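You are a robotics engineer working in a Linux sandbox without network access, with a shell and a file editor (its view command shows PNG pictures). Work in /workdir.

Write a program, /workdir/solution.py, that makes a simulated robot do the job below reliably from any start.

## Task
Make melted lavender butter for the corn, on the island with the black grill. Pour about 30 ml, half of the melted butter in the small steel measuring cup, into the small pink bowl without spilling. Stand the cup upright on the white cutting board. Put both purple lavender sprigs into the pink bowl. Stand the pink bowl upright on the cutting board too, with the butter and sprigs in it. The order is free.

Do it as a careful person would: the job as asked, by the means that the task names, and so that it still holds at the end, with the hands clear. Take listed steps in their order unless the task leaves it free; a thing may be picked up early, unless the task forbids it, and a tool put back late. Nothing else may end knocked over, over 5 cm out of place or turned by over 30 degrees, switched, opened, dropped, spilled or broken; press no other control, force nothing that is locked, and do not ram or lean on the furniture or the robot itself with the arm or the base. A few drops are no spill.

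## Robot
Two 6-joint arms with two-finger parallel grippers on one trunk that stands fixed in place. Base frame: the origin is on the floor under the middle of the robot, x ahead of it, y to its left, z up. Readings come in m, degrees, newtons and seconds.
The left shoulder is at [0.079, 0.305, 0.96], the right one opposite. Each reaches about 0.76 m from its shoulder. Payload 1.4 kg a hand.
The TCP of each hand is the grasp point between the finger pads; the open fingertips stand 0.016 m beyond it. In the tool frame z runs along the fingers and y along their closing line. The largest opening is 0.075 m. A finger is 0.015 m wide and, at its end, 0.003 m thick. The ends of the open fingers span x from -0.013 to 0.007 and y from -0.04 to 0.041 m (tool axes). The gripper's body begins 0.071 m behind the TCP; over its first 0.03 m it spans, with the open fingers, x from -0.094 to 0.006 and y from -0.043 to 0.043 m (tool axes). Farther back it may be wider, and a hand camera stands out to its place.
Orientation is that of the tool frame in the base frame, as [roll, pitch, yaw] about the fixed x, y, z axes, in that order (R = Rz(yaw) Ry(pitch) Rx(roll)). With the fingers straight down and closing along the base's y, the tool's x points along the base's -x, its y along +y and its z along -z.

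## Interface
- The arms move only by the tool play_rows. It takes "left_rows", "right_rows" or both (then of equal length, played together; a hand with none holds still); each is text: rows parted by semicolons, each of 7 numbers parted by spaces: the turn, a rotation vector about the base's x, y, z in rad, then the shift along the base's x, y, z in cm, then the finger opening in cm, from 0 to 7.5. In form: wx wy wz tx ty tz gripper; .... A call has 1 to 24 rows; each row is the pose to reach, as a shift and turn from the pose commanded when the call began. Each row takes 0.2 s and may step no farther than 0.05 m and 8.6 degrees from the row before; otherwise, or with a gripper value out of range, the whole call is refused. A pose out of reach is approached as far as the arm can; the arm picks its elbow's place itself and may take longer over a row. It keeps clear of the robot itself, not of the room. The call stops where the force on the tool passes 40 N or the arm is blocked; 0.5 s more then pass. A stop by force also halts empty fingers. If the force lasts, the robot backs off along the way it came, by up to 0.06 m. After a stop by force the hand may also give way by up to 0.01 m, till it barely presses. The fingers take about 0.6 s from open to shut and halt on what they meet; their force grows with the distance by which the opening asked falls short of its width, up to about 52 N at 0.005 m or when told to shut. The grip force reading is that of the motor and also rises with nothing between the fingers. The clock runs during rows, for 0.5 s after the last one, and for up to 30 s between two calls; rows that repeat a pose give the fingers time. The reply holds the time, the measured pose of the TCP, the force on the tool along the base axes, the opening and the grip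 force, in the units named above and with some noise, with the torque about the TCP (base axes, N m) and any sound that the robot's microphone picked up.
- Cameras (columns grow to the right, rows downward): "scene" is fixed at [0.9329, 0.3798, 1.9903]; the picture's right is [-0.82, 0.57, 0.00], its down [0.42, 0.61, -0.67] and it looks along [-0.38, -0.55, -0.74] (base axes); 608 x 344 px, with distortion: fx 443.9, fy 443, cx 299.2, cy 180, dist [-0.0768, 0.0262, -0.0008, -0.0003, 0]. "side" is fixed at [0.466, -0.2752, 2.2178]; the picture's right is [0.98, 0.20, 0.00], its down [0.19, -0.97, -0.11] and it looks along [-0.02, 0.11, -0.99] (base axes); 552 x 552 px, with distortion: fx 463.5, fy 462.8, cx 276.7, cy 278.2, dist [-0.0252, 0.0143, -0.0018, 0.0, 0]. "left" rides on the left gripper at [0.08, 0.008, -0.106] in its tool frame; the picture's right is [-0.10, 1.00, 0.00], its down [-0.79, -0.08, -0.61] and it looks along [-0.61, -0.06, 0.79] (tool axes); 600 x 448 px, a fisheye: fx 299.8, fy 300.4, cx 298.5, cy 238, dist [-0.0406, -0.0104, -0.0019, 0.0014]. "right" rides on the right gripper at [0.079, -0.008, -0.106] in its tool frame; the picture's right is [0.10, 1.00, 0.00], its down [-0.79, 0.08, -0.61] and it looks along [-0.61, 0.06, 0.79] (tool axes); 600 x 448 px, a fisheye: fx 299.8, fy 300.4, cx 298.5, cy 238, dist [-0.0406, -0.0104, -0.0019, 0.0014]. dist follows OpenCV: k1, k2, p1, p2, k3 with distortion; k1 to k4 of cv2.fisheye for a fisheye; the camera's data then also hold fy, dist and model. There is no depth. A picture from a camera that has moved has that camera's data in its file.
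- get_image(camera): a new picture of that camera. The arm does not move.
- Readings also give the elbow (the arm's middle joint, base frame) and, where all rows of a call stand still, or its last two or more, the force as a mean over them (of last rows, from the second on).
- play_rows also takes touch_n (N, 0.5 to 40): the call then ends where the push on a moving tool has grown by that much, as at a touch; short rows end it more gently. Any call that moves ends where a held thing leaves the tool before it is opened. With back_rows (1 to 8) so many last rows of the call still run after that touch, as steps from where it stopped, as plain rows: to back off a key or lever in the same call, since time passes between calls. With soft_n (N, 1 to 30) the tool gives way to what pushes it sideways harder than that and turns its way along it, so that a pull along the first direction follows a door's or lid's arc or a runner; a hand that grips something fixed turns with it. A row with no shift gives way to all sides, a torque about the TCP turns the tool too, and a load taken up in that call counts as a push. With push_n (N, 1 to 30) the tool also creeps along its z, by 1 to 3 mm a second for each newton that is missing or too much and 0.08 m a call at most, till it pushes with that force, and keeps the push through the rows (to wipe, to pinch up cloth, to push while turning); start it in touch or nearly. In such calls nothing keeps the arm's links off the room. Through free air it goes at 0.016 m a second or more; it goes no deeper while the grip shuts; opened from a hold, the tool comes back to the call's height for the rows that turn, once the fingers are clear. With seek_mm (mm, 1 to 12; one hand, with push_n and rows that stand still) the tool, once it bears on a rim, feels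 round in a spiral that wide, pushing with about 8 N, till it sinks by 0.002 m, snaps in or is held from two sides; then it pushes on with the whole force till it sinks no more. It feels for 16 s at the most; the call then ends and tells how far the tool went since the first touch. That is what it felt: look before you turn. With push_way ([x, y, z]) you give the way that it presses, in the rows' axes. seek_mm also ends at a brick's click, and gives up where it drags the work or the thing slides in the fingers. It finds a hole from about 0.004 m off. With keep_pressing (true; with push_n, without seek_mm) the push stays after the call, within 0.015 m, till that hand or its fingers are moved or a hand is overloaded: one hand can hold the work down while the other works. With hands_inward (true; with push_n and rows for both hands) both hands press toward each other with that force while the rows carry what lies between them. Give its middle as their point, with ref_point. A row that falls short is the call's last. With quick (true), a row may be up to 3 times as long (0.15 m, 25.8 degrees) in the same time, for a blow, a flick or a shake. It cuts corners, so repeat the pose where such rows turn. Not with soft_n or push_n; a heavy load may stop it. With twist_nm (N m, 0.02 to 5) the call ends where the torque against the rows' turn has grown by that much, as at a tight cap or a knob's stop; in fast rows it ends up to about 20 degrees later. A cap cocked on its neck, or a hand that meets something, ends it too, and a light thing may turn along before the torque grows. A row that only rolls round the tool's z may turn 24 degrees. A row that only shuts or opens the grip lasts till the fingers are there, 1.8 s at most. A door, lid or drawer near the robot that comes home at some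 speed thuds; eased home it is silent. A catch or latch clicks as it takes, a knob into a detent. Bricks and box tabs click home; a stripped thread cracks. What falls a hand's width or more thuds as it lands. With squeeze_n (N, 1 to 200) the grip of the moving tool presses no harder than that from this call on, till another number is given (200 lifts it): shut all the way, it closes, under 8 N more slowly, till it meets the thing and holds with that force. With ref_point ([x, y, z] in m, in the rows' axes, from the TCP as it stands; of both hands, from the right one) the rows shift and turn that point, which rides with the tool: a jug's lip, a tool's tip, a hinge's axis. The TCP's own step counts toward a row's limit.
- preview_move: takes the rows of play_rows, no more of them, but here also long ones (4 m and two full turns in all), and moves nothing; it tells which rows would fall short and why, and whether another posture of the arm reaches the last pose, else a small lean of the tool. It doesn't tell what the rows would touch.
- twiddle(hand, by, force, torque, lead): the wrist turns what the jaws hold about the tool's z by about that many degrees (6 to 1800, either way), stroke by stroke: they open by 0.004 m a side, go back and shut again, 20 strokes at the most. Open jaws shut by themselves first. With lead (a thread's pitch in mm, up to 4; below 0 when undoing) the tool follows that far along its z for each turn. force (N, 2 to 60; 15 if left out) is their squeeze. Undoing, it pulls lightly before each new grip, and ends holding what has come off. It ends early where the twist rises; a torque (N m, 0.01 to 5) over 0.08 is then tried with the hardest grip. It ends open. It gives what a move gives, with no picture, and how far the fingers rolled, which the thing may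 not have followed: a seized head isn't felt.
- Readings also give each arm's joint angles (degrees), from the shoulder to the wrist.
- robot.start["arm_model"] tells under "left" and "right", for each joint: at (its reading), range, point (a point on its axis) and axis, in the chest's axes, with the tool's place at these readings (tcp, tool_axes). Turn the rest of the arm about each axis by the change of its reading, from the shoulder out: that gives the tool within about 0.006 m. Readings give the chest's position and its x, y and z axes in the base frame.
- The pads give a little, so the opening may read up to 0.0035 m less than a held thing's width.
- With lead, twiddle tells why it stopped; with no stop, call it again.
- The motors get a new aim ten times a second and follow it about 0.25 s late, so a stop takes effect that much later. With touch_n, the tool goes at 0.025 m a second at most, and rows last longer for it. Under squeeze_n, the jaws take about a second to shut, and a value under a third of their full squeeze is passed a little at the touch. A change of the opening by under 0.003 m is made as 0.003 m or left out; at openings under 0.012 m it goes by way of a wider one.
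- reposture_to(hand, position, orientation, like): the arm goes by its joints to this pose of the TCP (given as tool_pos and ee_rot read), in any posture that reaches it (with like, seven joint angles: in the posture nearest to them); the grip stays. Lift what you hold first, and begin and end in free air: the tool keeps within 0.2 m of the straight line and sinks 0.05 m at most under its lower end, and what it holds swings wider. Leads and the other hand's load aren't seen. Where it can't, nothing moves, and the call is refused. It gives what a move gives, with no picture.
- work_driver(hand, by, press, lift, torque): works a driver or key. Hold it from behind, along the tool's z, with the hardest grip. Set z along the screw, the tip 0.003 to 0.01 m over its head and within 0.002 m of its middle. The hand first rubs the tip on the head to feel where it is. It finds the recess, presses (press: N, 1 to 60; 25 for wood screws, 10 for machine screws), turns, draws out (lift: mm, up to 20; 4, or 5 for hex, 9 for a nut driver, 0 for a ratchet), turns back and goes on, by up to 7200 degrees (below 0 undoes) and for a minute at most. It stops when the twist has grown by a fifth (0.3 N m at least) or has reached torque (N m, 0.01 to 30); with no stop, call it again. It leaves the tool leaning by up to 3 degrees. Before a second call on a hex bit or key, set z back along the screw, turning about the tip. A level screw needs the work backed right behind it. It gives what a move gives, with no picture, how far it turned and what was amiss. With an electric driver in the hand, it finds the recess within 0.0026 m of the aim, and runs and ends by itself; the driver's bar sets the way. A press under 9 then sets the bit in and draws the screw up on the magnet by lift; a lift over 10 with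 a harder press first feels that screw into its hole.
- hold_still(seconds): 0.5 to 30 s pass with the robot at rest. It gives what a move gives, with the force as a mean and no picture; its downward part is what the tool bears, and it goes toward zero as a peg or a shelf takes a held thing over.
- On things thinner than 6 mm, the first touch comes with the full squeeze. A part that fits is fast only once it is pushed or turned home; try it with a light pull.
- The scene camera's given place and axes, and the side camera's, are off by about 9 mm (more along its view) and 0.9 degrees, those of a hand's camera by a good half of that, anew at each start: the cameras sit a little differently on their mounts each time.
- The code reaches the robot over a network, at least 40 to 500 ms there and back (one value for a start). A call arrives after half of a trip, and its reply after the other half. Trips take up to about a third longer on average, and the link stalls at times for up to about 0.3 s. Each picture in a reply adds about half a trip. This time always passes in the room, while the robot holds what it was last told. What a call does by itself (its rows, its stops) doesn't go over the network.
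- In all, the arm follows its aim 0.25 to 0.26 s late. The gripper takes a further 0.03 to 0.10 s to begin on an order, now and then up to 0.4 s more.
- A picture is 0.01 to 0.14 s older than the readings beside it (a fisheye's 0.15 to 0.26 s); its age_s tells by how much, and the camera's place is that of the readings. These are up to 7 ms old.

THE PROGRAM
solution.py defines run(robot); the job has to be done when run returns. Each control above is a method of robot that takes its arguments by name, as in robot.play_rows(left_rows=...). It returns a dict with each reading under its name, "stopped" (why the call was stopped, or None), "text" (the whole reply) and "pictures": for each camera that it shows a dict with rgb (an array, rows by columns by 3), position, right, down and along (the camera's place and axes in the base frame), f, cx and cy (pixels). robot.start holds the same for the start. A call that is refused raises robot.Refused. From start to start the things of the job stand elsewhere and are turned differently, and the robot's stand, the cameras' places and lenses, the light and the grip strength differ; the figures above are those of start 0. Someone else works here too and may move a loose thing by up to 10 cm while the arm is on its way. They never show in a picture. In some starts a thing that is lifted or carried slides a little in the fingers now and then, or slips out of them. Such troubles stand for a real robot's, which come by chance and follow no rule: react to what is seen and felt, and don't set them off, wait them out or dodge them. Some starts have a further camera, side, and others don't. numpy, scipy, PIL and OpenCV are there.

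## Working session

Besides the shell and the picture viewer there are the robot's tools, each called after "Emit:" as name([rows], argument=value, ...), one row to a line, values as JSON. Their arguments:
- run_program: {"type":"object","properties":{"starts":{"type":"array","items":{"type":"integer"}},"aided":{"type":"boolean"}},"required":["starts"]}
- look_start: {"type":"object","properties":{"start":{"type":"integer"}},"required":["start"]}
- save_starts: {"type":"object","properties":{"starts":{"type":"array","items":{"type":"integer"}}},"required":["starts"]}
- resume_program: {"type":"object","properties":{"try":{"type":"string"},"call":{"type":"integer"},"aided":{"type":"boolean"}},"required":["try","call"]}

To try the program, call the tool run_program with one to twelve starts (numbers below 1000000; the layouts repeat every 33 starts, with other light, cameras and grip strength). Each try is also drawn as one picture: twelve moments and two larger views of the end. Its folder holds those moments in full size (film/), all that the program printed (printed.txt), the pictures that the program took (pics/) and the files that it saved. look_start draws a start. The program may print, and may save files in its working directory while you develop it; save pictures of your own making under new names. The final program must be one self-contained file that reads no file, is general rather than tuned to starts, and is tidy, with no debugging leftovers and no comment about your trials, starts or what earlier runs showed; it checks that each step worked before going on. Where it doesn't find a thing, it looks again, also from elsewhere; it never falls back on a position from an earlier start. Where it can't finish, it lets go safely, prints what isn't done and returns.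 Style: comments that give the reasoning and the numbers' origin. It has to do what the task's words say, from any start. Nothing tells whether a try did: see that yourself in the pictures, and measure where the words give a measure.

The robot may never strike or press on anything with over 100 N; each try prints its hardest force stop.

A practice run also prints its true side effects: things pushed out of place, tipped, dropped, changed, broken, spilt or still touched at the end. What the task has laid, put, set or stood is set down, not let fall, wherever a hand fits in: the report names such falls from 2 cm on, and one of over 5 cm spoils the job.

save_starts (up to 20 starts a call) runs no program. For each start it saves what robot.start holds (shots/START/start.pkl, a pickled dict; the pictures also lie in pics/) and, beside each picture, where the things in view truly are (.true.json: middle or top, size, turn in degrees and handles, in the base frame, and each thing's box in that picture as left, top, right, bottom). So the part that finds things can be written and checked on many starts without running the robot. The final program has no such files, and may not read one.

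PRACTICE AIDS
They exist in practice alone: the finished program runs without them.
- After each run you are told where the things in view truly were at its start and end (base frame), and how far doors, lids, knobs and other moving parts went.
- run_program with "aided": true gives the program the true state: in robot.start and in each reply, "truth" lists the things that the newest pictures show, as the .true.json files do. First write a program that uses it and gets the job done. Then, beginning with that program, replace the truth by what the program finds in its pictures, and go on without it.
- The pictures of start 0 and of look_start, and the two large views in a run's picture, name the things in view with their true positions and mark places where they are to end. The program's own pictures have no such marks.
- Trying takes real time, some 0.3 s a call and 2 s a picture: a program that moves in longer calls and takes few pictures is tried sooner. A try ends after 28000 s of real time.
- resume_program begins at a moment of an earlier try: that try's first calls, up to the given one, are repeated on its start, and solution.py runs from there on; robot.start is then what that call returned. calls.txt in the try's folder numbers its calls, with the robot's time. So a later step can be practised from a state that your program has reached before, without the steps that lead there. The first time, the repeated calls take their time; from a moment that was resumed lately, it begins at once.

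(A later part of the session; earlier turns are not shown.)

```bash
cd /workdir; cat src/p4c_eye.py src/p5_plans.py
```

```text
# ---------------------------------------------------------------------------------------------
# The hand's camera.
# ---------------------------------------------------------------------------------------------
def fingertips(opening):
    """The middles of the edges with which the fingers end, on the camera's side."""
    return np.array([(0.005, sign * (opening / 2 + 0.0015), FINGERTIP) for sign in (-1, 1)])


class Eye:
    def __init__(self, robot, arm):
        self.robot, self.arm = robot, arm
        self.first = View(robot.start["pictures"][arm.name])
        self.given_mount = inverse(arm.read_pose) @ self.first.pose     # on the tool
        self.mount, self.seat = self.given_mount, np.zeros(6)
        self.white = None

    def place(self, view, opening, load=None):
        """Blanks out the gripper and its load in a view."""
        balls = hand_balls(opening)
        to_camera = inverse(self.mount)
        corners = np.r_[np.eye(3), -np.eye(3)]
        fingers = balls[balls[:, 2] > -0.08]
        parts = [(to_camera, fingers[fingers[:, 1] * sign > 0]) for sign in (-1, 1)]
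        parts.append((to_camera, np.array([(x, y, z, 0.004) for x in (0.004, -0.09)
                                           for y in (-0.05, 0.05) for z in (-0.068, -0.15)])))
        if load is not None:
            parts.append((to_camera @ load.pose, load.balls[length(load.balls[:, :2]) < 0.075]))
        for pose, part in parts:
            view.hide(apply(pose, (part[:, None, :3] + part[:, None, 3:] * corners).reshape(-1, 3)))
        return view

    def look(self):
        # A picture is up to 0.26 s old, and the arm has to have been at rest by then.
        self.arm.wait(0.5)
        view = View(self.robot.get_image(camera=self.arm.name)["pictures"][self.arm.name])
        view.read_q, view.pose = self.arm.read_q, self.arm.pose @ self.mount
        self.place(view, self.arm.width, self.arm.load)
        worktop = cells((0.58, view.pose[1, 3]), (0.24, 0.3), 0.01, TOP)
        if self.white is None:
            balance([view], worktop)
        else:
            view.expose(self.white, worktop)
        return view

    def sight(self, opening, load=None):
        """Gives a test of whether points would be in the picture from poses of the tool."""
        blank = copy.copy(self.first)
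        blank.clear = blank.clear.copy()
        self.place(blank, opening, load)
        return lambda tool, points: blank.shows(
            blank.project(apply(inverse(tool @ self.mount), points)))

    def viewpoints(self, wanted, distances, count=30000):
        """Random joint angles, clear of everything, from which all the wanted points are seen."""
        arm, target = self.arm, np.mean(wanted, 0)
        swing, tilt, lean, roll, far, across, up = arm.random.uniform(
            (-25, -5, -30, -130, distances[0], -0.5, -0.7), (25, 65, 30, 130, distances[1], 0.5, 0),
            (count, 7)).T
        ahead = heading(target - shoulder(arm.side))
        cameras = (turn("z", ahead + swing) @ turn("y", -tilt)
                   @ turn("x", lean) @ turn("z", roll) @ FINGERS_DOWN @ self.mount)
        ray = np.c_[across, up, np.ones(count)]
        ray = (cameras[:, :3, :3] @ (ray / length(ray)[:, None])[..., None])[..., 0]
        cameras[:, :3, 3] = target - far[:, None] * ray
        tools = cameras @ inverse(self.mount)
        q = arm.solve(tools)
        # From under 33 degrees above the worktop, rims are too flat to be measured well.
        q = q[self.sight(arm.opening)(tools, wanted).all(1) & (-ray[:, 2] > np.sin(np.radians(33)))
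              & (arm.reach_left(q) > 4) & (np.abs(arm.side * q[:, 0] - ahead) < 40)]
        # The fingers stay above the bowl's rim, wherever someone may put the bowl meanwhile.
        q = q[tool_pose(arm.side, q)[:, 2, 3] > TOP + BOWL_HEIGHT + 0.04]
        return q[arm.room(q) > 0.02]

    def calibrate(self, views, tips, sightings, board=None):
        """Finds the joints' offsets and the camera's seat, and corrects the views by them.

        They are what makes all views agree on where each thing is, and the fingertips appear
        where they do. sightings: (view, rim, middle of the rim in the camera's frame).
        Gives the median miss, which is under 1 if all is as expected.
        """
        arm = self.arm
        rims = list(dict.fromkeys(rim for _, rim, _ in sightings))
        which = np.array([rims.index(rim) for _, rim, _ in sightings])
        where = [views.index(view) for view, _, _ in sightings]
        seen = np.array([middle for _, _, middle in sightings])
        read_q = np.array([view.read_q for view in views])
        edges = [] if board is None else [board_edges(view, board) for view in views]
        board = np.zeros(3) if board is None else board

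        def residuals(values):
            mount = self.given_mount @ small_pose(values[6:12])
            to_camera = inverse(tool_pose(arm.side, read_q + values[:6]) @ mount)
            middles = np.c_[values[15:].reshape(-1, 2), [TOP + rim.height for rim in rims]]
            expected = apply(to_camera[where], middles[which, None])[:, 0]
            # Slack in the joints leaves 1.5 mm, and 0.6 pixels of a rim's size tell its distance.
            misses = [(expected * (length(seen) / length(expected))[:, None] - seen) / 0.0015,
                      np.log(length(expected) / length(seen)) / length(seen)
                      * [500 * rims[k].radius for k in which]]
            for pose, (points, pixels, across) in zip(to_camera, edges):
                points = apply(pose @ board_pose(board + values[12:15]), points)
                misses.append(((views[0].project(points) - pixels) * across).sum(1) / 2)
            if tips is not None:
                misses.append(2 * (views[0].project(apply(inverse(mount), fingertips(OPEN))) - tips))
            return np.concatenate([miss.ravel() for miss in misses])

        places = np.array([apply(view.pose, [middle])[0, :2] for view, _, middle in sightings])
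        values = np.r_[arm.offsets, self.seat, 0, 0, 0,
                       np.ravel([np.median(places[which == k], 0) for k in range(len(rims))])]
        # The errors that the robot's description names: degrees for joints, m and degrees for
        # the camera's seat. The places of the things are free.
        priors = np.r_[1, 1, 1.5, 2.5, 2.5, 2.5, 0.005, 0.005, 0.012, 0.5, 0.5, 0.5, 0.1, 0.1, 10,
                       [10] * 2 * len(rims)]
        for scale in (30, 8, 2) if not edges else (4, 1.5):
            values = robust_fit(residuals, values, priors, scale, 4)
        arm.offsets, self.seat = values[:6], values[6:12]
        self.mount = self.given_mount @ small_pose(self.seat)
        for view in views:
            view.pose = tool_pose(arm.side, view.read_q + arm.offsets) @ self.mount
        return np.median(np.abs(residuals(values)))


def spread_out(candidates, start, count):
    """So many of these joint angles as differ most, in an order that keeps the ways short."""
    chosen = list(candidates[np.argsort(length(candidates - start))[:1]])
    while len(chosen) < count:
        apart = length((candidates[:, None] - np.array(chosen)) * [2, 1, 1, 1, 1.3, 0.5]).min(1)
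        chosen.append(candidates[np.argmax(apart)])
    tour = [start]
    while chosen:
        tour.append(chosen.pop(np.argmin(length(np.array(chosen) - tour[-1]))))
    return tour[1:]


# ---------------------------------------------------------------------------------------------
# Choosing grasps. Cup and bowl are both wider than the gripper opens, so each is pinched by its
# wall, with one finger inside, above the butter. The pads then bear the weight's torque by
# pressure, not by friction, and the grasp is free to go round the rim to where the arm reaches.
# A plan's worth is its least room (m), plus a little for what else is wished for.
# ---------------------------------------------------------------------------------------------
STRADDLE = 0.034        # the opening with which the fingers go down on both sides of a wall
SHUT = 0.004            # about what they stand open on it
SPRIG_OPENING = 0.024
AMPLE = 0.022           # more room than this makes a plan no better
CARRY = 0.03            # a vessel is lifted by this much before it goes anywhere
TILTS = np.array([25, 45, 58, 70])      # a pour is checked at these tilts of the cup


class Vessel:
    """pinch: radius, height and outward lean of the wall where the TCP takes it.

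    hover: how far above that the fingertips are higher than any rim. droop: degrees by which
    the weight tips it in the grip, which no reading shows. foot: the radius that it stands on.
    """

    def __init__(self, name, rim, balls, pinch, hover, droop, foot):
        self.name, self.rim, self.balls, self.pinch = name, rim, balls, pinch
        self.hover, self.droop, self.foot = hover, droop, foot

    def grasps(self, around, pitch, facing):
        """Poses of the tool that pinch the wall, in the vessel's frame.

        around: where on the rim; pitch: the turn about the closing line, which is free;
        facing: 0 or 180, the side on which the camera is.
        """
        radius, height, lean = self.pinch
        return (turn("z", around) @ shift(radius, 0, height) @ turn("y", lean)
                @ turn("z", facing + 90) @ turn("y", -pitch) @ FINGERS_DOWN)

    def above(self, grasp, height):
        """The pose, in the vessel's frame, from which the fingers come down along the wall."""
        out = grasp[..., :2, 3] / self.pinch[0] * height * np.tan(np.radians(self.pinch[2]))
        return shift(out[..., 0], out[..., 1], height) @ grasp

    def load(self, grasp):
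        """The vessel as it hangs in the fingers."""
        hinge = turn("z", heading(grasp[:2, 3])) @ shift(self.pinch[0], 0, self.pinch[1])
        return Load(inverse(grasp) @ hinge @ turn("y", -self.droop) @ inverse(hinge), self.balls)


CUP = Vessel("cup", CUP_RIM, CUP_BALLS, (0.037, CUP_HEIGHT - 0.009, 0), 0.065, 4, 0.039)
BOWL = Vessel("bowl", BOWL_RIM, BOWL_BALLS, (0.0675, BOWL_HEIGHT - 0.014, 15), 0.055, 3, 0.05)


def grasp_room(arm, vessel, grasps):
    """The room that the arm has on its way down to these grasps and at the lift."""
    poses = [vessel.above(grasps, height) for height in (0, 0.02, vessel.hover)]
    q = arm.solve(arm.world.at[vessel.name] @ np.stack(poses, -3))
    return arm.room(q, STRADDLE, tips_touch=(vessel.name,)).min(-1)


def pouring_pose(bowl, spout, towards, tilt):
    """The cup's pose when it pours over the point spout of its rim, towards a heading.

    The lip stays over the bowl's middle, as low as leaves the foot 15 mm over the bowl's rim.
    """
    over_rim = np.interp(tilt, [0, 25, 45, 60], [0.074, 0.052, 0.034, 0.024])
    return (shift(bowl[0, 3], bowl[1, 3], bowl[2, 3] + BOWL_HEIGHT + over_rim) @ turn("z", towards)
            @ turn("y", tilt) @ shift(-CUP_INSIDE, 0, -CUP_HEIGHT) @ turn("z", -spout))


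def best_pour(eye, load):
    """The worth, spout and heading of the best way to pour with the cup so held."""
    arm, bowl = eye.arm, eye.arm.world.at["bowl"]
    pinch = heading(inverse(load.pose)[:2, 3])
    spout, towards = grid(np.arange(-180, 180, 15), np.arange(-180, 180, 15))
    cups = pouring_pose(bowl, spout[:, None], towards[:, None], TILTS)
    tools = cups @ inverse(load.pose)
    q = arm.solve(tools)
    # The butter must run neither over the fingers nor along the handle.
    some = ((np.abs(wrap(spout - pinch)) >= 95) & (np.abs(spout) >= 75)
            & (arm.reach_left(q).min(1) > 2))
    if not some.any():
        return -1, 0, 0
    spout, towards, cups, tools, q = (a[some] for a in (spout, towards, cups, tools, q))
    room = arm.room(q, SHUT, load, load_touches=("bowl",)).min(1)
    handle = from_wall(apply(cups, CUP_BALLS[-8:, :3]), bowl, BOWL_WALL).min((1, 2)) - 0.007
    # The camera has to see about half of the bowl's rim, and of the pool's edge within it.
    in_sight, pool = eye.sight(SHUT, load), apply(bowl, ring(0.035, 0.009, 24))
    rim_seen = in_sight(tools[:, :3], apply(bowl, ring(BOWL_RADIUS, BOWL_HEIGHT, 24)))
    cameras = (tools[:, 2] @ eye.mount)[:, None, :3, 3]
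    pool_seen = in_sight(tools[:, 2], pool) & BOWL_RIM.lets_see(pool, cameras, bowl[:3, 3])
    seen = np.minimum(rim_seen.mean(2).min(1), pool_seen.mean(1))
    worth = (np.minimum(np.minimum(room, handle), AMPLE) - 0.04 * np.maximum(0.6 - seen, 0)
             - 0.00002 * (180 - np.abs(wrap(spout - pinch))))
    best = np.argmax(worth)
    return worth[best], spout[best], towards[best]


def board_places(arm, vessel, load, keep_free=None):
    """Worth and pose of the places on the board at which a vessel so held can be stood.

    keep_free: spots, of which it is to leave at least one to the bowl and the hand on it.
    """
    board = arm.world.board
    across, along, yaw = grid(np.arange(-0.12, 0.121, 0.015), np.arange(-0.21, 0.211, 0.03),
                              np.arange(-180, 180, 15))
    places = board_pose(board) @ shift(across, along) @ turn("z", yaw)
    inside = inside_board(places[:, :3, 3], board) - vessel.foot
    tools = (places @ inverse(load.pose))[:, None]
    q = arm.solve(shift(z=np.array([0, CARRY])) @ tools)
    some = (inside > 0.012) & (arm.reach_left(q).min(1) > 2)
    places, inside, q = places[some], inside[some], q[some]
    room = np.minimum(arm.room(q, SHUT, load, load_touches=("top",)).min(1),
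                      arm.room(q[:, 0], STRADDLE))
    worth = np.minimum(room, AMPLE) - 0.4 * np.maximum(0.04 - inside, 0)
    if keep_free is not None and len(keep_free):
        ends = apply(places, [(0, 0, 0), (HANDLE_END - CUP_OUTSIDE, 0, 0)])[..., None, :2]
        worth -= 0.15 * np.maximum(0.19 - length(ends - keep_free).min(1).max(1), 0)
    return worth, places


def best_grasp(arm, vessel, worth_of, dislike):
    """The grasp on a vessel that leaves most room, both at the grasp and in what follows.

    worth_of(load, needed) rates what follows, and may give up once that is less than needed.
    """
    around, pitch, facing = grid(np.arange(-180, 180, 15), np.arange(0, 51, 10), (0, 180))
    grasps = vessel.grasps(around, pitch, facing)
    room = np.minimum(grasp_room(arm, vessel, grasps), AMPLE)
    # A little chance in the choice keeps a second try from being just like the first.
    bonus = arm.random.uniform(0, 0.001, len(room)) - dislike(around)
    pose, best = arm.world.at.pop(vessel.name), (-1, None)
    for k in np.argsort(-room - bonus):
        if room[k] < 0.003 or room[k] + bonus[k] < best[0] + 0.003:
            break
        worth = min(room[k], worth_of(vessel.load(grasps[k]), best[0] - bonus[k])) + bonus[k]
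        best = max(best, (worth, grasps[k]), key=lambda plan: plan[0])
    arm.world.at[vessel.name] = pose
    if best[0] < -0.02:
        raise Trouble(f"no grasp on the {vessel.name} will do")
    return best[1]


def sprig_grasps(along, pitch, lean, facing):
    """Poses of the tool, in a sprig's frame, whose lowest corner is level with its underside."""
    poses = turn("x", lean) @ turn("z", facing) @ turn("y", -pitch) @ FINGERS_DOWN
    corners = apply(poses, [(-0.008, 0, FINGERTIP), (0.007, 0, FINGERTIP)])
    lowest = np.take_along_axis(corners, corners[..., 2].argmin(-1)[..., None, None], -2)[..., 0, :]
    tip = np.where(np.abs(pitch)[..., None] < 8, corners.mean(-2), lowest)
    return shift(along - tip[..., 0], -tip[..., 1], -0.004 - lowest[..., 2]) @ poses


SPRIG_HOVER = 0.085


def best_sprig_grasp(eye, sprig):
    """The grasp that is clear of everything, as near to the middle and to upright as may be."""
    arm = eye.arm
    along, pitch, lean, facing = grid((-0.012, 0, 0.012, 0.024), np.arange(-40, 51, 10),
                                      np.arange(-30, 31, 5), (0, 180))
    grasps = sprig_grasps(along, pitch, lean, facing)
    tools = shift(z=np.array([0, 0.03, SPRIG_HOVER])) @ (sprig @ grasps)[:, None]
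    room = arm.room(arm.solve(tools), SPRIG_OPENING, tips_touch=("top",)).min(1)
    tips = apply(tools[:, 0], fingertips(SPRIG_OPENING))
    for other in arm.world.sprigs:
        if other is not sprig:
            apart = from_line(tips, *apply(other, SPRIG_BALLS[[0, -1], :3])).min(1)
            room = np.minimum(room, apart)
    seen = eye.sight(SPRIG_OPENING)(tools[:, 2], apply(sprig, SPRIG_BALLS[1:, :3])).mean(1)
    worth = (np.minimum(room, 0.012) + 0.004 * seen - 0.00025 * np.abs(lean)
             - 0.00005 * np.abs(pitch - 10) - 0.1 * np.abs(along)
             + arm.random.uniform(0, 0.001, len(room)))
    for k in np.argsort(-worth)[:30]:
        if room[k] > 0.001 and best_release(arm, inverse(grasps[k]), [])[0] > 0.004:
            return grasps[k]
    raise Trouble("no grasp on the sprig will do")


def best_release(arm, held, others):
    """Room and pose of the tool that lay a sprig so held across the bowl, beside the others."""
    bowl = arm.world.at["bowl"]
    yaw, roll = grid(np.arange(-180, 180, 15), np.arange(-40, 41, 10))
    # The bowl is as wide as a sprig is long 42 mm above its foot: there the sprig comes to rest.
    tools = (shift(*bowl[:3, 3] + [0, 0, 0.047 + 0.006 * len(others)]) @ turn("z", yaw)
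             @ turn("x", roll) @ inverse(held))
    q = arm.solve(shift(z=np.array([0, 0.025, 0.055])) @ tools[:, None])
    room = np.minimum(arm.room(q, 0.016).min(1), 0.018)
    # Sprigs that lie alike leave more of the rim free for taking the bowl.
    worth = room - sum(0.00005 * np.abs(wrap(2 * (yaw - other))) / 2 for other in others)
    best = np.argmax(worth - 0.00003 * np.abs(roll))
    return room[best], tools[best]
```

```bash
cd /workdir; sed -n 1,300p src/p6_job.py
```

```text
# ---------------------------------------------------------------------------------------------
# Keeping track of where things are.
# ---------------------------------------------------------------------------------------------
MOVED = 0.012       # looks from different postures agree to about 4 mm; more than this is a move


def first_glance(robot, world):
    """Rough places (to 3 cm) from the fixed cameras, which say where the hand has to look."""
    pictures = robot.start["pictures"]
    for _ in range(3):
        views, bowl = [], None
        for name in ("side", "scene"):
            if name in pictures:
                view = View(pictures[name])
                if (found := bowl_from_afar(view)) is not None:
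                    views.append(view)
                    bowl = found
        if views:
            world.board = find_board(views, bowl, 0.45, np.arange(-90, 90, 5), 0.01)
            world.grill = find_grill(views, bowl, 0.5, np.arange(-90, 90, 10), 0.01, (0.02, 0.11))
        if world.board is not None and world.grill is not None:
            world.at["bowl"] = shift(*bowl[:2], TOP)
            for view in views:
                if (cup := CUP_RIM.search(view, np.r_[bowl[:2], TOP], 0.5, 0)) is not None:
                    world.at["cup"] = shift(*cup)
            return
        pictures = {name: robot.get_image(camera=name)["pictures"][name]
                    for name in ("side", "scene") if name in pictures}
    raise Trouble("the fixed cameras do not show bowl, board and grill")


def bowl_from_afar(view):
    # The island may end anywhere, so its colour is taken piece by piece, and then by the bowl.
    for y in (0, -0.45, 0.45):
        balance([view], cells((0.6, y), 0.25, 0.01, TOP))
        if (bowl := BOWL_RIM.search(view, np.array([0.55, y, TOP]), 0.4, 0)) is not None:
            balance([view], cells(bowl, 0.25, 0.01, TOP))
            if BOWL_RIM.find(view, bowl, 0.05, 0.02, 0.3) is not None:
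                return bowl
    return None


class Scout:
    """Looks for things with the hand's camera and keeps the world up to date."""

    def __init__(self, eye):
        self.eye, self.arm, self.world = eye, eye.arm, eye.arm.world
        self.cup_sightings = []     # views of the cup as it stands now, and its foot in each

    def tour(self, wanted, distances, count=1, anew=False):
        """Views of some points from so many postures: the nearest one first, unless anew."""
        candidates = self.eye.viewpoints(wanted, distances)
        if anew:
            candidates = candidates[:4]
        views = []
        for q in spread_out(candidates, self.arm.q, min(count, len(candidates))):
            self.arm.go(q)
            views.append(self.eye.look())
        return views

    def surround(self, place, radius, height):
        return ring(radius, 0, 8) + [*place[:2], TOP + height]

    def survey(self):
        """Calibrates the camera on the arm, and then finds everything precisely."""
        world = self.world
        for radius in (0.2, 0.25, 0.3):
            if "cup" in world.at:
                break
            bowl = world.at["bowl"][:3, 3]
            for view in self.tour(self.surround(bowl, radius, 0), (0.3, 0.55), 2):
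                if (cup := CUP_RIM.find(view, bowl, 0.5, 0.03, 0.25)) is not None:
                    world.at["cup"] = shift(*cup[:2], TOP)
        if "cup" not in world.at:
            raise Trouble("the cup was not found")
        for _ in range(4):
            views = self.tour(np.r_[self.surround(world.at["bowl"][:2, 3], 0.09, BOWL_HEIGHT),
                                    self.surround(world.at["cup"][:2, 3], 0.06, CUP_HEIGHT)],
                              (0.22, 0.42), 7)
            if len(views) > 3 and self.calibrate(views):
                break
        else:
            raise Trouble("the hand's views do not agree with each other")
        # The arm will work all along the board's near side: see what stands at its two ends.
        corners = apply(board_pose(world.board), np.c_[
            np.transpose(grid((-1, 1), (-1, 1))) * BOARD_HALF, np.zeros(4)])
        for corner in corners[np.argsort(corners[:, 0])[:2]]:
            views += self.tour(np.r_[self.surround(corner, 0.13, 0), self.surround(corner, 0.1, 0.12)],
                               (0.3, 0.55))
        self.find_fixtures(views)
        world.unsure = False
        for view in views:
            self.spot(CUP, view)
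            self.spot(BOWL, view)
        world.sprigs = self.loose_sprigs(views, world.at["bowl"][:3, 3], 0.35)[:2]

    def calibrate(self, views):
        """Tells whether the views could be made to agree; they can't if a thing was moved."""
        eye, world = self.eye, self.world
        middle = (world.at["bowl"] + world.at["cup"])[:2, 3] / 2
        eye.white = balance(views, cells(middle, 0.2, 0.01, TOP))
        expected = views[0].project(apply(inverse(eye.mount), fingertips(OPEN)))
        tips, board = find_fingertips(views, expected), None
        # At first the camera is up to 6 degrees and 3 cm off, so the rims are looked for loosely.
        for slack, needed in ((0.032, 0.15), (0.008, 0.35)):
            sightings = [(view, vessel, foot) for vessel in (BOWL, CUP) for view in views
                         if (foot := vessel.rim.find(view, world.at[vessel.name][:3, 3], 0.15,
                                                     slack, needed)) is not None]
            sightings = [(view, vessel.rim,
                          apply(inverse(view.pose), [foot + [0, 0, vessel.rim.height]])[0])
                         for view, vessel, foot in sightings]
            if len(sightings) < len(views):
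                return False
            if slack < 0.01:
                board = find_board(views, world.board, 0.1, world.board[2] + np.arange(-7, 8), 0.004)
            miss = eye.calibrate(views, tips, sightings, board)
        agree = miss < 1
        for vessel in (BOWL, CUP):
            places = [on_level(view, apply(view.pose, [middle])[0], TOP + rim.height)[:2]
                      for view, rim, middle in sightings if rim is vessel.rim]
            if places:
                world.at[vessel.name] = shift(*places[-1], TOP)
            agree &= len(places) > 2 and np.percentile(length(places - np.median(places, 0)), 85) < MOVED
        debug('calib', miss, agree, self.arm.offsets, eye.seat, tips is not None, len(sightings))
        return agree

    def find_fixtures(self, views):
        world = self.world
        self.find_board_again(views)
        grill = find_grill(views, world.grill, 0.13, world.grill[2] + np.arange(-14, 15, 2), 0.004, (0,))
        world.grill = world.grill if grill is None else grill
        posts = [find_post(views, world.board, 0.45, look) for look in (JAR, MUG)]
        # The grill hides things behind it, and corn is as yellow as the mug.
        world.posts = [post for post in posts if post is not None
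                       and inside_grill(np.r_[post[:2], TOP], world.grill) < -0.1]

    def find_board_again(self, views):
        world = self.world
        board = find_board(views, world.board, 0.12, world.board[2] + np.arange(-8, 9), 0.004)
        world.board = world.board if board is None else board

    def spot(self, vessel, view, within=0.13):
        """Notes where a view shows a vessel; gives the place of its foot as measured, or None."""
        world, rim = self.world, vessel.rim
        if vessel.name not in world.at:
            return None
        last = world.at[vessel.name]
        foot = rim.find(view, last[:3, 3], within, 0.004)
        if foot is None:
            return None
        # A rim's size tells its distance to a few mm only, and it is known what it stands on.
        level = np.clip(foot[2], *world.footing(foot) + np.array([-0.003, 0.003]))
        place = on_level(view, foot + [0, 0, rim.height], level + rim.height) - [0, 0, rim.height]
        yaw = heading(last[:2, 0])
        if vessel is CUP:
            if length(place - last[:3, 3]) > MOVED:
                self.cup_sightings = []
            self.cup_sightings.append((view, foot))
            handle = find_handle(self.cup_sightings)
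            yaw = yaw if handle is None else handle
        world.at[vessel.name] = shift(*place) @ turn("z", yaw)
        return foot

    def search(self, place, radius, height):
        """Views of a place: one from close by, and then ever wider ones from elsewhere."""
        yield from self.tour(self.surround(place, radius + 0.02, height), (0.18, 0.3))
        for more in (0.02, 0.08, 0.12, 0.12, 0.18, 0.18):
            yield from self.tour(self.surround(place, radius + more, height),
                                 (0.2 + more, 0.32 + 1.3 * more), anew=True)

    def locate(self, vessel):
        """Looks till it has seen the vessel, and the cup's handle from two sides."""
        place = self.world.at[vessel.name][:2, 3]
        for view in self.search(place, vessel.rim.radius + 0.02, vessel.rim.height):
            self.spot(BOWL if vessel is CUP else CUP, view)
            foot = self.spot(vessel, view, 0.2)
            if foot is not None and (vessel is BOWL or len(self.cup_sightings) > 1):
                return view, foot
        raise Trouble(f"the {vessel.name} was not found")

    def loose_sprigs(self, views, near, within):
        """The poses of the sprigs that lie outside the bowl, the clearest first."""
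        world, found = self.world, []
        for view in views:
            for rating, pose in find_sprigs(view, near, within):
                middle, camera = pose[:3, 3], view.pose[:3, 3]
                # The glossy grill mirrors them.
                if (inside_grill(middle, world.grill) < 0
                        and not BOWL_RIM.lets_see(middle, camera, world.at["bowl"][:3, 3])):
                    pose[:3, 3] = on_level(view, middle, world.footing(middle) + 0.004)
                    found.append((rating, pose))
        return [pose for _, pose in distinct(found)]

    def spot_sprigs(self, view, within):
        """Notes where a view shows the loose sprigs; tells whether the first was among them."""
        sprigs = self.world.sprigs
        found = self.loose_sprigs([view], sprigs[0][:3, 3], within)
        pairs = sorted((length(apply(new, SPRIG_BALLS[:, :3]) - apply(old, SPRIG_BALLS[:, :3])).mean(),
                        i, j) for i, old in enumerate(sprigs) for j, new in enumerate(found))
        matched = {}
        for _, i, j in pairs:
            if i not in matched and j not in matched.values():
                matched[i], sprigs[i] = j, found[j]
        return 0 in matched

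    def locate_sprig(self):
        """Looks till it has seen the first loose sprig, or any if none is known."""
        world = self.world
        if world.sprigs:
            for view in self.search(world.sprigs[0][:2, 3], 0.06, 0):
                self.spot(BOWL, view)
                if self.spot_sprigs(view, 0.2):
                    return
        for angle in (180, 90, -90, 0):
            place = world.at["bowl"][:2, 3] + 0.17 * direction(angle)
            views = self.tour(self.surround(place, 0.12, 0), (0.25, 0.42), 2)
            world.sprigs = self.loose_sprigs(views, place, 0.35)[:2]
            if world.sprigs:
                return
        raise Trouble("no loose sprig was found")


# ---------------------------------------------------------------------------------------------
# The job.
# ---------------------------------------------------------------------------------------------
WANTED = 30.0           # ml
ML_PER_DEGREE = 2.4     # the cup's shape: from 45 degrees on, where 60 ml reach the lip
TRIES = 5


class Job:
    def __init__(self, robot):
        self.robot, self.world = robot, World()
        self.arm = None
        self.poured = 0.0
        self.laid = []      # the headings of the sprigs in the bowl
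        self.held = None    # the vessel in the hand, and where it stood

    def prepare(self):
        robot, world = self.robot, self.world
        first_glance(robot, world)
        names = ("left", "right") if world.board[1] > 0 else ("right", "left")
        self.arm, idle = (Arm(robot, name, world) for name in names)
        # The robot keeps its hands a quarter of a metre apart, so a near idle arm swings aside.
        if length(idle.pose[:2, 3] - world.at["bowl"][:2, 3]) < 0.55:
            idle.follow(np.linspace(idle.q, np.r_[-85, idle.q[1:]], 20))
        self.eye = Eye(robot, self.arm)
        self.scout = Scout(self.eye)
        self.scout.survey()
        depths = [butter_depth(*sighting) for sighting in self.scout.cup_sightings]
        debug('depths', np.median([d for d in depths if d]), depths)
        debug('world', world.board, world.grill, world.posts, {k: (v[:3, 3], heading(v[:2, 0])) for k, v in world.at.items()}, [(v[:3, 3], heading(v[:2, 0])) for v in world.sprigs])

    def on_board(self, vessel):
        pose = self.world.at.get(vessel.name)
        return pose is not None and inside_board(pose[:3, 3], self.world.board) > vessel.foot

    def left_to_do(self):
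        """The steps that are not done yet, in the order in which they are best taken."""
        if self.arm is None or self.world.unsure:
            done = [False] * 4
        else:
            done = [self.poured > 0.8 * WANTED, self.on_board(CUP), len(self.laid) > 1,
                    self.on_board(BOWL)]
        steps = [("pour the butter", self.pour), ("stand the cup on the board", self.move_cup),
                 ("put the sprigs into the bowl", self.move_sprig),
                 ("stand the bowl on the board", self.move_bowl)]
        return [step for step, is_done in zip(steps, done) if not is_done]

    def work(self):
        failures, inspected = Counter(), False
        while True:
            steps = [step for step in self.left_to_do() if failures[step[0]] < TRIES]
            if not steps and inspected:
                return
            name, step = steps[0] if steps else ("check the result", self.inspect)
            inspected = not steps
            debug('STEP', name)
            try:
                step()
            except (Trouble, self.robot.Refused) as trouble:
                print(f"Could not {name} yet: {trouble}.")
                failures[name] += 1
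                self.let_go()
            failures[name] += 0.5

    # -- vessels -----------------------------------------------------------------------------
    def come_over(self, vessel, choose):
        """Brings the open fingers over a vessel as it stands now; gives the chosen grasp."""
        arm, world, scout = self.arm, self.world, self.scout
        for _ in range(4):
            if vessel is CUP and len(scout.cup_sightings) < 2:
                scout.locate(CUP)
            planned, grasp = world.at[vessel.name], choose()
            hover = arm.solve(planned @ vessel.above(grasp, vessel.hover))
            arm.opening = STRADDLE
            arm.go(hover)
            view = self.eye.look()
```

```bash
cd /workdir; sed -n 301,600p src/p6_job.py; cat dev/build.py dev/lib.py dev/feas.py; cat /tmp/g.py /tmp/v7.py
```

```text
            scout.spot(BOWL if vessel is CUP else CUP, view)
            if scout.spot(vessel, view) is None:
                debug('not seen from hover')
                scout.locate(vessel)
                arm.go(hover)
            now = world.at[vessel.name]
            debug('hover', vessel.name, (inverse(planned) @ now)[:3, 3], heading(grasp[:2, 3]), grasp_room(arm, vessel, grasp))
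            if length((now - planned)[:2, 3]) < MOVED and grasp_room(arm, vessel, grasp) > 0:
                return grasp
        raise Trouble(f"the {vessel.name} does not stay in its place")

    def take(self, vessel, choose):
        arm, world = self.arm, self.world
        grasp = self.come_over(vessel, choose)
        pose = world.at[vessel.name]
        # The fingertips are just over the rim at 3 cm above the grasp: centre them there.
        arm.slide(pose @ vessel.above(grasp, 0.032), pace=STEADY)
        arm.slide(pose @ grasp, tries=2)
        debug('at grasp', (inverse(pose @ grasp) @ arm.pose)[:3, 3])
        if length((arm.pose - pose @ grasp)[:3, 3]) > 0.008:
            raise Trouble(f"the fingers do not get down on the {vessel.name}'s wall")
        arm.grip(0)
        debug('width', arm.width)
        if not EMPTY < arm.width < 0.011:
            raise Trouble(f"the fingers did not close on the {vessel.name}'s wall")
        self.held, arm.load = (vessel, world.at.pop(vessel.name)), vessel.load(grasp)
        arm.slide(shift(z=CARRY) @ pose @ inverse(arm.load.pose), 0.004, 5)
        debug('lifted', (inverse(pose) @ arm.pose @ arm.load.pose)[:3, 2:].T.ravel(), arm.width)

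    def carry(self, goal):
        arm = self.arm
        arm.follow(arm.way_with_vessel(goal), STEADY)
        arm.slide(goal @ inverse(arm.load.pose), 0.004)

    def stand(self, place):
        """Stands the held vessel at a place, lets go of it and takes the hand away."""
        arm, vessel = self.arm, self.held[0]
        self.carry(shift(z=CARRY) @ place)
        tool = place @ inverse(arm.load.pose)
        arm.slide(shift(z=0.012) @ tool, 0.003, 2)
        if not arm.press(tool[2, 3] - 0.025):
            raise Trouble(f"nothing bears the {vessel.name}")
        debug('stood', (inverse(place) @ arm.pose @ arm.load.pose)[:3, 2:].T.ravel(), arm.width)
        self.release()
        arm.rise(vessel.hover)

    def release(self):
        """Opens the fingers, and notes that a vessel that was in them is now under them."""
        arm = self.arm
        if self.held is not None:
            pose = arm.pose @ arm.load.pose
            self.world.at[self.held[0].name] = (shift(*pose[:2, 3], self.world.footing(pose[:3, 3]))
                                                @ turn("z", heading(pose[:2, 0])))
            if self.held[0] is CUP:
                self.scout.cup_sightings = []
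        opening = 0.016 if self.held is None else STRADDLE
        self.held = arm.load = None
        arm.grip(max(opening, arm.opening))

    def place_worth(self, vessel, load, keep_free=None):
        return board_places(self.arm, vessel, load, keep_free)[0].max(initial=-1)

    def stand_on_board(self, keep_free=None):
        arm, vessel = self.arm, self.held[0]
        worth, places = board_places(arm, vessel, arm.load, keep_free)
        if worth.max(initial=-1) < -0.02:
            raise Trouble(f"there is no place on the board for the {vessel.name}")
        # Of the good places, take one that needs little carrying and turning.
        now = arm.pose @ arm.load.pose
        way = length((places - now)[:, :2, 3]) + 0.002 * angle_between(places, now)
        best = np.argmax(worth - 0.004 * way)
        debug('place', vessel.name, worth[best], places[best][:2, 3], inside_board(places[best][:3, 3], self.world.board))
        self.stand(places[best])
        self.scout.locate(vessel)

    def bowl_grasp(self):
        def dislike(around):
            # A sprig that lies against the wall would come between it and the inner finger.
            return sum(0.006 * (np.abs(wrap(2 * (around - yaw))) < 50) for yaw in self.laid)

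        return best_grasp(self.arm, BOWL, lambda load, _: self.place_worth(BOWL, load), dislike)

    def bowl_spots(self):
        """Where on the board the bowl will be best stood, so that the cup can leave it room."""
        if self.on_board(BOWL):
            return None
        cup = self.world.at.pop("cup")
        try:
            worth, places = board_places(self.arm, BOWL, BOWL.load(self.bowl_grasp()))
            return np.unique(places[worth > worth.max(initial=-1) - 0.004, :2, 3].round(3), axis=0)
        except Trouble:
            return None
        finally:
            self.world.at["cup"] = cup

    def move_bowl(self):
        self.take(BOWL, self.bowl_grasp)
        self.stand_on_board()

    def move_cup(self):
        spots = self.bowl_spots()
        self.take(CUP, lambda: best_grasp(self.arm, CUP,
                                          lambda load, _: self.place_worth(CUP, load, spots),
                                          np.zeros_like))
        self.stand_on_board(spots)

    # -- pouring -----------------------------------------------------------------------------
    def pour(self):
        spots = self.bowl_spots()

        def worth_of(load, needed):
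            worth = best_pour(self.eye, load)[0]
            return worth if worth < needed else min(worth, self.place_worth(CUP, load, spots))

        self.take(CUP, lambda: best_grasp(self.arm, CUP, worth_of, np.zeros_like))
        # Above the bowl's rim, the cup is safe wherever someone may have put the bowl.
        self.arm.rise(BOWL_HEIGHT + 0.015 - CARRY)
        self.meter(*self.aim_cup())
        self.stand_on_board(spots)

    def aim_cup(self):
        """Brings the lip over the bowl as it stands now; gives the pour's spout and heading."""
        for _ in range(3):
            bowl = self.world.at["bowl"]
            worth, spout, towards = best_pour(self.eye, self.arm.load)
            debug('pour', worth, spout, towards)
            if worth < -0.015:
                raise Trouble("the cup cannot be tipped over the bowl as it is held")
            self.carry(pouring_pose(bowl, spout, towards, TILTS[0]))
            if self.scout.spot(BOWL, self.eye.look()) is None:
                self.lost.add(BOWL)
                raise Trouble("the bowl is not under the cup")
            debug('aim', (self.world.at["bowl"] - bowl)[:3, 3])
            if length((self.world.at["bowl"] - bowl)[:2, 3]) < MOVED:
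                return spout, towards
        raise Trouble("the bowl does not stay in its place")

    def meter(self, spout, towards):
        """Tips the cup step by step till the pool in the bowl is as large as it should be."""
        arm, bowl = self.arm, self.world.at["bowl"]
        tilt, before = TILTS[0], self.poured

        def tip(to, pace):
            nonlocal tilt
            cups = pouring_pose(bowl, spout, towards, np.linspace(tilt, to, 12))
            path = arm.solve(cups @ inverse(arm.load.pose))
            tilt = to
            arm.follow(path + np.linspace(1, 0, 12)[:, None] * (arm.q - path[0]), pace)

        try:
            tip(38, (0.005, 1.5))
            while True:
                view = self.eye.look()
                foot = BOWL_RIM.find(view, bowl[:3, 3], 0.13, 0.004, 0.25)
                if foot is None or length(foot[:2] - bowl[:2, 3]) > 2 * MOVED:
                    self.lost.add(BOWL)
                    raise Trouble("the bowl is no longer under the cup")
                measured = butter_in_bowl(view, foot)
                debug('meter', round(tilt, 1), round(float(np.degrees(np.arccos((arm.pose @ arm.load.pose)[2, 2]))), 1), measured, foot - bowl[:3, 3])
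                if measured is None:
                    measured = max(self.poured, before + ML_PER_DEGREE * (tilt - 45 - before / ML_PER_DEGREE))
                flow, self.poured = measured - self.poured, measured
                # Butter runs on for some seconds after each step, and for one while tipping back.
                if self.poured + 0.5 * max(flow, 0) > WANTED - 0.7:
                    break
                if flow < 1:
                    if tilt >= TILTS[-1]:
                        break
                    step = np.clip(0.75 * (WANTED - self.poured) / ML_PER_DEGREE, 1.2, 4)
                    tip(min(tilt + step, TILTS[-1]), (0.005, 1.5))
                    arm.wait(1)
        finally:
            if arm.width > EMPTY:
                tip(TILTS[0], (0.01, 3.5))
        # Let the last drop fall while the lip is still over the bowl.
        arm.wait(2)

    # -- sprigs ------------------------------------------------------------------------------
    def move_sprig(self):
        arm, world, scout = self.arm, self.world, self.scout
        for _ in range(4):
            if not world.sprigs:
                scout.locate_sprig()
            planned, grasp = world.sprigs[0], best_sprig_grasp(self.eye, world.sprigs[0])
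            hover = arm.solve(shift(z=SPRIG_HOVER) @ planned @ grasp)
            arm.opening = SPRIG_OPENING
            arm.go(hover)
            view = self.eye.look()
            scout.spot(BOWL, view)
            if not scout.spot_sprigs(view, 0.13):
                debug('not seen from hover')
                scout.locate_sprig()
                arm.go(hover)
            sprig = world.sprigs[0]
            tool = sprig @ grasp
            room = arm.room(arm.solve(shift(z=np.array([0, 0.03])) @ tool), tips_touch=("top",)).min()
            debug('hover sprig', (inverse(planned) @ sprig)[:3, 3], angle_between(planned, sprig), room, grasp[:3, 2])
            if length((sprig - planned)[:2, 3]) < 2 * MOVED and room > -0.002:
                break
        else:
            raise Trouble("the sprig does not stay in its place")
        arm.slide(shift(z=0.014) @ tool, 0.0015, pace=STEADY)
        # A leaning hand rests on one fingertip, which lifts as it closes: so press in between.
        for opening in (0.013, 0):
            arm.press(tool[2, 3] - 0.008)
            debug('pressed', (inverse(sprig) @ arm.pose @ inverse(grasp))[:3, 3])
            arm.grip(opening, 15)
        debug('width', arm.width)
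        arm.load = Load(inverse(grasp), SPRIG_BALLS)
        arm.rise(SPRIG_HOVER)
        self.lay_sprig()

    def lay_sprig(self):
        arm, world = self.arm, self.world
        for _ in range(3):
            bowl = world.at["bowl"]
            room, tool = best_release(arm, arm.load.pose, self.laid)
            if room < 0:
                raise Trouble("the hand does not get into the bowl")
            arm.go(arm.solve(shift(z=0.055) @ tool))
            if self.scout.spot(BOWL, self.eye.look()) is None:
                debug('bowl not seen')
                self.scout.locate(BOWL)
                arm.go(arm.solve(shift(z=0.055) @ tool))
            moved = (world.at["bowl"] - bowl)[:3, 3]
            debug('over bowl', moved, room, arm.width)
            if length(moved) < MOVED:
                break
        else:
            raise Trouble("the bowl does not stay in its place")
        arm.slide(shift(*moved + [0, 0, 0.035]) @ tool)
        arm.slide(shift(*moved) @ tool, tries=2)
        self.laid.append(heading((arm.pose @ arm.load.pose)[:2, 0]))
        world.sprigs.pop(0)
        self.release()
        arm.rise(0.06)

    # -- checking and recovering -------------------------------------------------------------
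    def inspect(self):
        """Looks at everything once more; what is amiss then counts as not done."""
        world, scout = self.world, self.scout
        middle = (world.at["bowl"] + world.at["cup"])[:2, 3] / 2
        scout.find_board_again(scout.tour(scout.surround(middle, 0.2, 0), (0.3, 0.55), 2))
        view, foot = scout.locate(CUP)
        debug('cup depth', [butter_depth(*sighting) for sighting in scout.cup_sightings])
        view, foot = scout.locate(BOWL)
        debug('inspect', butter_in_bowl(view, foot), heads_in_bowl(view, foot), world.board, {k: v[:3, 3] for k, v in world.at.items()})

    def let_go(self):
        """Stands down what the hand still holds, takes the hand up, and looks what has moved."""
        arm, world = self.arm, self.world
        lost, self.lost = self.lost, set()
        if self.held is not None:
            vessel, origin = self.held
            lost.add(vessel)
            for place in (self.stand_on_board, lambda: self.stand(origin)):
                if self.held is not None and arm.width > EMPTY:
                    try:
                        place()
                    except (Trouble, self.robot.Refused) as trouble:
                        print(f"Could not stand the {vessel.name} down: {trouble}.")
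        elif arm.load is not None:
            world.sprigs[0] = arm.pose @ arm.load.pose
        try:
            if arm.load is not None and arm.width > EMPTY:
                arm.press(TOP)
        except (Trouble, self.robot.Refused):
            pass
        self.release()
        arm.rise(max(TOP + 0.13 - arm.pose[2, 3], 0.02))
        for vessel in lost:
            self.scout.locate(vessel)


def run(robot):
    job = Job(robot)
    job.lost = set()
    try:
        job.prepare()
        job.work()
    except (Trouble, robot.Refused) as trouble:
        print(f"Giving up: {trouble}.")
    for name, _ in job.left_to_do():
        print(f"Not done: {name}.")
"""python3 dev/build.py [final]: joins src/ into solution.py; the practice build keeps the debug lines."""
import glob,sys,re
text=''.join(open(f).read() for f in sorted(glob.glob('/workdir/src/p*.py')))
if 'final' in sys.argv:
    text=''.join(l for l in text.splitlines(True) if not l.lstrip().startswith('debug('))
else:
    text+='''

import time as _time, pickle as _pickle
np.set_printoptions(precision=4,suppress=True,linewidth=250,legacy='1.25')
_T=[0,_time.process_time()]; _V=[]
def debug(*a): print(f'[{_T[0]:.0f}s cpu {_time.process_time()-_T[1]:.0f} v{len(_V)}]',*[round(float(x),4) if isinstance(x,float) else x for x in a])
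_note=Arm.note
def _n(self,reply): _note(self,reply); _T[0]=reply['t']
Arm.note=_n
_look=Eye.look
def _l(self):
    v=_look(self); c=copy.copy(v); c.image=v.image.astype(np.uint8); d=dict(c.__dict__,width=self.arm.width,tool=self.arm.pose,load=None if self.arm.load is None else self.arm.load.pose,at=dict(self.arm.world.at),sprigs=list(self.arm.world.sprigs),board=self.arm.world.board,grill=self.arm.world.grill,mount=self.mount,offsets=self.arm.offsets,side=self.arm.side,posts=self.arm.world.posts)
    d['image']=cv2.imencode('.png',c.image)[1]; d['clear']=np.packbits(v.clear); _pickle.dump(d,open(f'my_v{len(_V):03d}.pkl','wb')); _V.append(0); return v
Eye.look=_l
'''
open('/workdir/solution.py','w').write(text)
import glob,os,sys,json,pickle,time
ROOT='/workdir'
def debug(*a): print(*a)
for _f in sorted(glob.glob(ROOT+'/src/p*.py')):
    exec(compile(open(_f).read(),_f,'exec'))
np.set_printoptions(precision=4,suppress=True,linewidth=170)
def truth_of(s):
    th={}
    for f in glob.glob(f'{ROOT}/shots/{s}/pics/*.true.json'):
        for t in json.load(open(f))['things']: th[(t['name'],tuple(t.get('centre',t.get('top'))))]=t
    return list(th.values())
def world_of(truth):
    g=lambda n:[t for t in truth if t['name']==n]
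    w=World(); B=np.array(g('cutting board')[0].get('top',g('cutting board')[0].get('centre')))[:2]
    w.board=np.r_[B,-0.5]; w.grill=np.r_[B+[-0.174,0.53],0]
    w.posts=[np.r_[B+[-0.191,-0.207],0.03,1.045],np.r_[B+[-0.1,-0.34],0.055,1.045]]
    c=g('measuring cup')[0]; w.cup=w.at['cup']=shift(*c['centre'][:2],c['foot_top_z'][0])@turn('z',c['yaw'])@shift(-0.0435); w.unsure=False
    b=g('small bowl')[0]; w.bowl=w.at['bowl']=shift(*b['centre'][:2],b['foot_top_z'][0])
    w.sprigs=[shift(*t['centre'])@turn('z',t['yaw']) for t in g('lavender sprig')]
    return w
from lib import *
class FakeRobot:
    def __init__(s,n): s.start=pickle.load(open(f'{ROOT}/shots/{n}/start.pkl','rb'))
def setup(n):
    w=world_of(truth_of(n)); hand='left' if w.board[1]>0.2 else 'right'
    return w,Arm(FakeRobot(n),hand,w)
if __name__=='__main__':
  for n in range(33):
    t0=time.time(); w,arm=setup(n); cup=w.cup
    around,pitch,facing=grid(np.arange(-180,180,15),[10,20,30,40,50],[0,180])
    G=wall_grasps(0.037,CUP_HEIGHT-0.006,0,around,pitch,facing); T=cup@G
    q=arm.solve(np.stack([T,hover_over(T,cup,0)],1))
    room=arm.room(q,STRADDLE,tips_touch=('cup',)).min(1)
    ks=np.where(room>0.008)[0]; w.cup=None; res=[]
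    for k in ks:
        held=inverse(G[k]); sp,tw,r=best_pours(arm,held,w.bowl)
        if not len(r) or r[0]<0.008: continue
        pl,r2,ins=best_places(arm,held,CUP_BALLS,0.039)
        if not len(r2): continue
        res.append((min(room[k],r[0],r2[0]),k,sp[0],tw[0],room[k],r[0],r2[0],ins[0]))
    res.sort(reverse=True)
    f=heading(cup[:2,3]-shoulder(arm.side)[:2])
    if res:
        m,k,sp,tw,a,b,c,ins=res[0]
        print(n,len(ks),sum(r[0]>0.01 for r in res),f'handle rel {wrap(heading(cup[:2,0])-f):.0f} pinch rel {wrap(around[k]+heading(cup[:2,0])-f):.0f} pitch {pitch[k]} spout-pinch {wrap(sp-around[k]):.0f} towards {tw}',np.round([a,b,c,ins],3),f'{time.time()-t0:.1f}s')
    else: print(n,len(ks),'NONE')
import sys; sys.path.insert(0,'/workdir/dev')
from feas import *
for n in range(int(sys.argv[1]),40,2):
    T=world_of(truth_of(n)); o=[]
    for drop in (0,1):
        r=FakeRobot(n); w=World(); t0=time.time()
        if drop: del r.start['pictures']['side']
        try: first_glance(r,w)
        except Exception as e: o.append(repr(e)); continue
        o.append(f"bowl {1000*length((w.at['bowl']-T.bowl)[:2,3]):.0f} cup {1000*length((w.at['cup']-T.cup)[:2,3]) if 'cup' in w.at else -1:.0f} board {np.round((w.board-T.board)*[1000,1000,1])} grill {np.round((w.grill-T.grill)*[1000,1000,1])} {time.time()-t0:.0f}s")
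    print(n,*o,sep=' | ')
import sys; sys.path.insert(0,'/workdir/dev')
from lib import *
from mont import mont
A=pickle.load(open('/tmp/cal.pkl','rb'))
for n,(w,side,off,mount,views,b,c) in A.items():
    sh=(b-w.bowl[:2,3]) if n!=31 else (c-w.cup[:2,3])
    t0=time.time(); print(n,end=' '); good=[];bad=[]
    for v in views:
        F=find_sprigs(v,b+[-0.05,0],0.25); o=[]
        for r,p in F:
            e=min((inverse(shift(*sh)@s)@p for s in w.sprigs),key=lambda e:length(e[:2,3])+0.001*abs(heading(e[:2,0])))
            (good if length(e[:2,3])<0.025 and abs(heading(e[:2,0]))<10 else bad).append(round(float(r),2))
    print(good,bad,f'{time.time()-t0:.1f}s')
    S=[(v,f) for v in views if (f:=CUP_RIM.find(v,np.r_[c,TOP],0.03,0.003)) is not None]
    y0=heading(w.cup[:2,0])
    print('   handle',[None if (y:=find_handle([s])) is None else round(float(wrap(y-y0))) for s in S],round(float(wrap(find_handle(S)-y0))))
    print('   depth',[None if (d:=butter_depth(*s)) is None else round(1000*float(d),1) for s in S])
```

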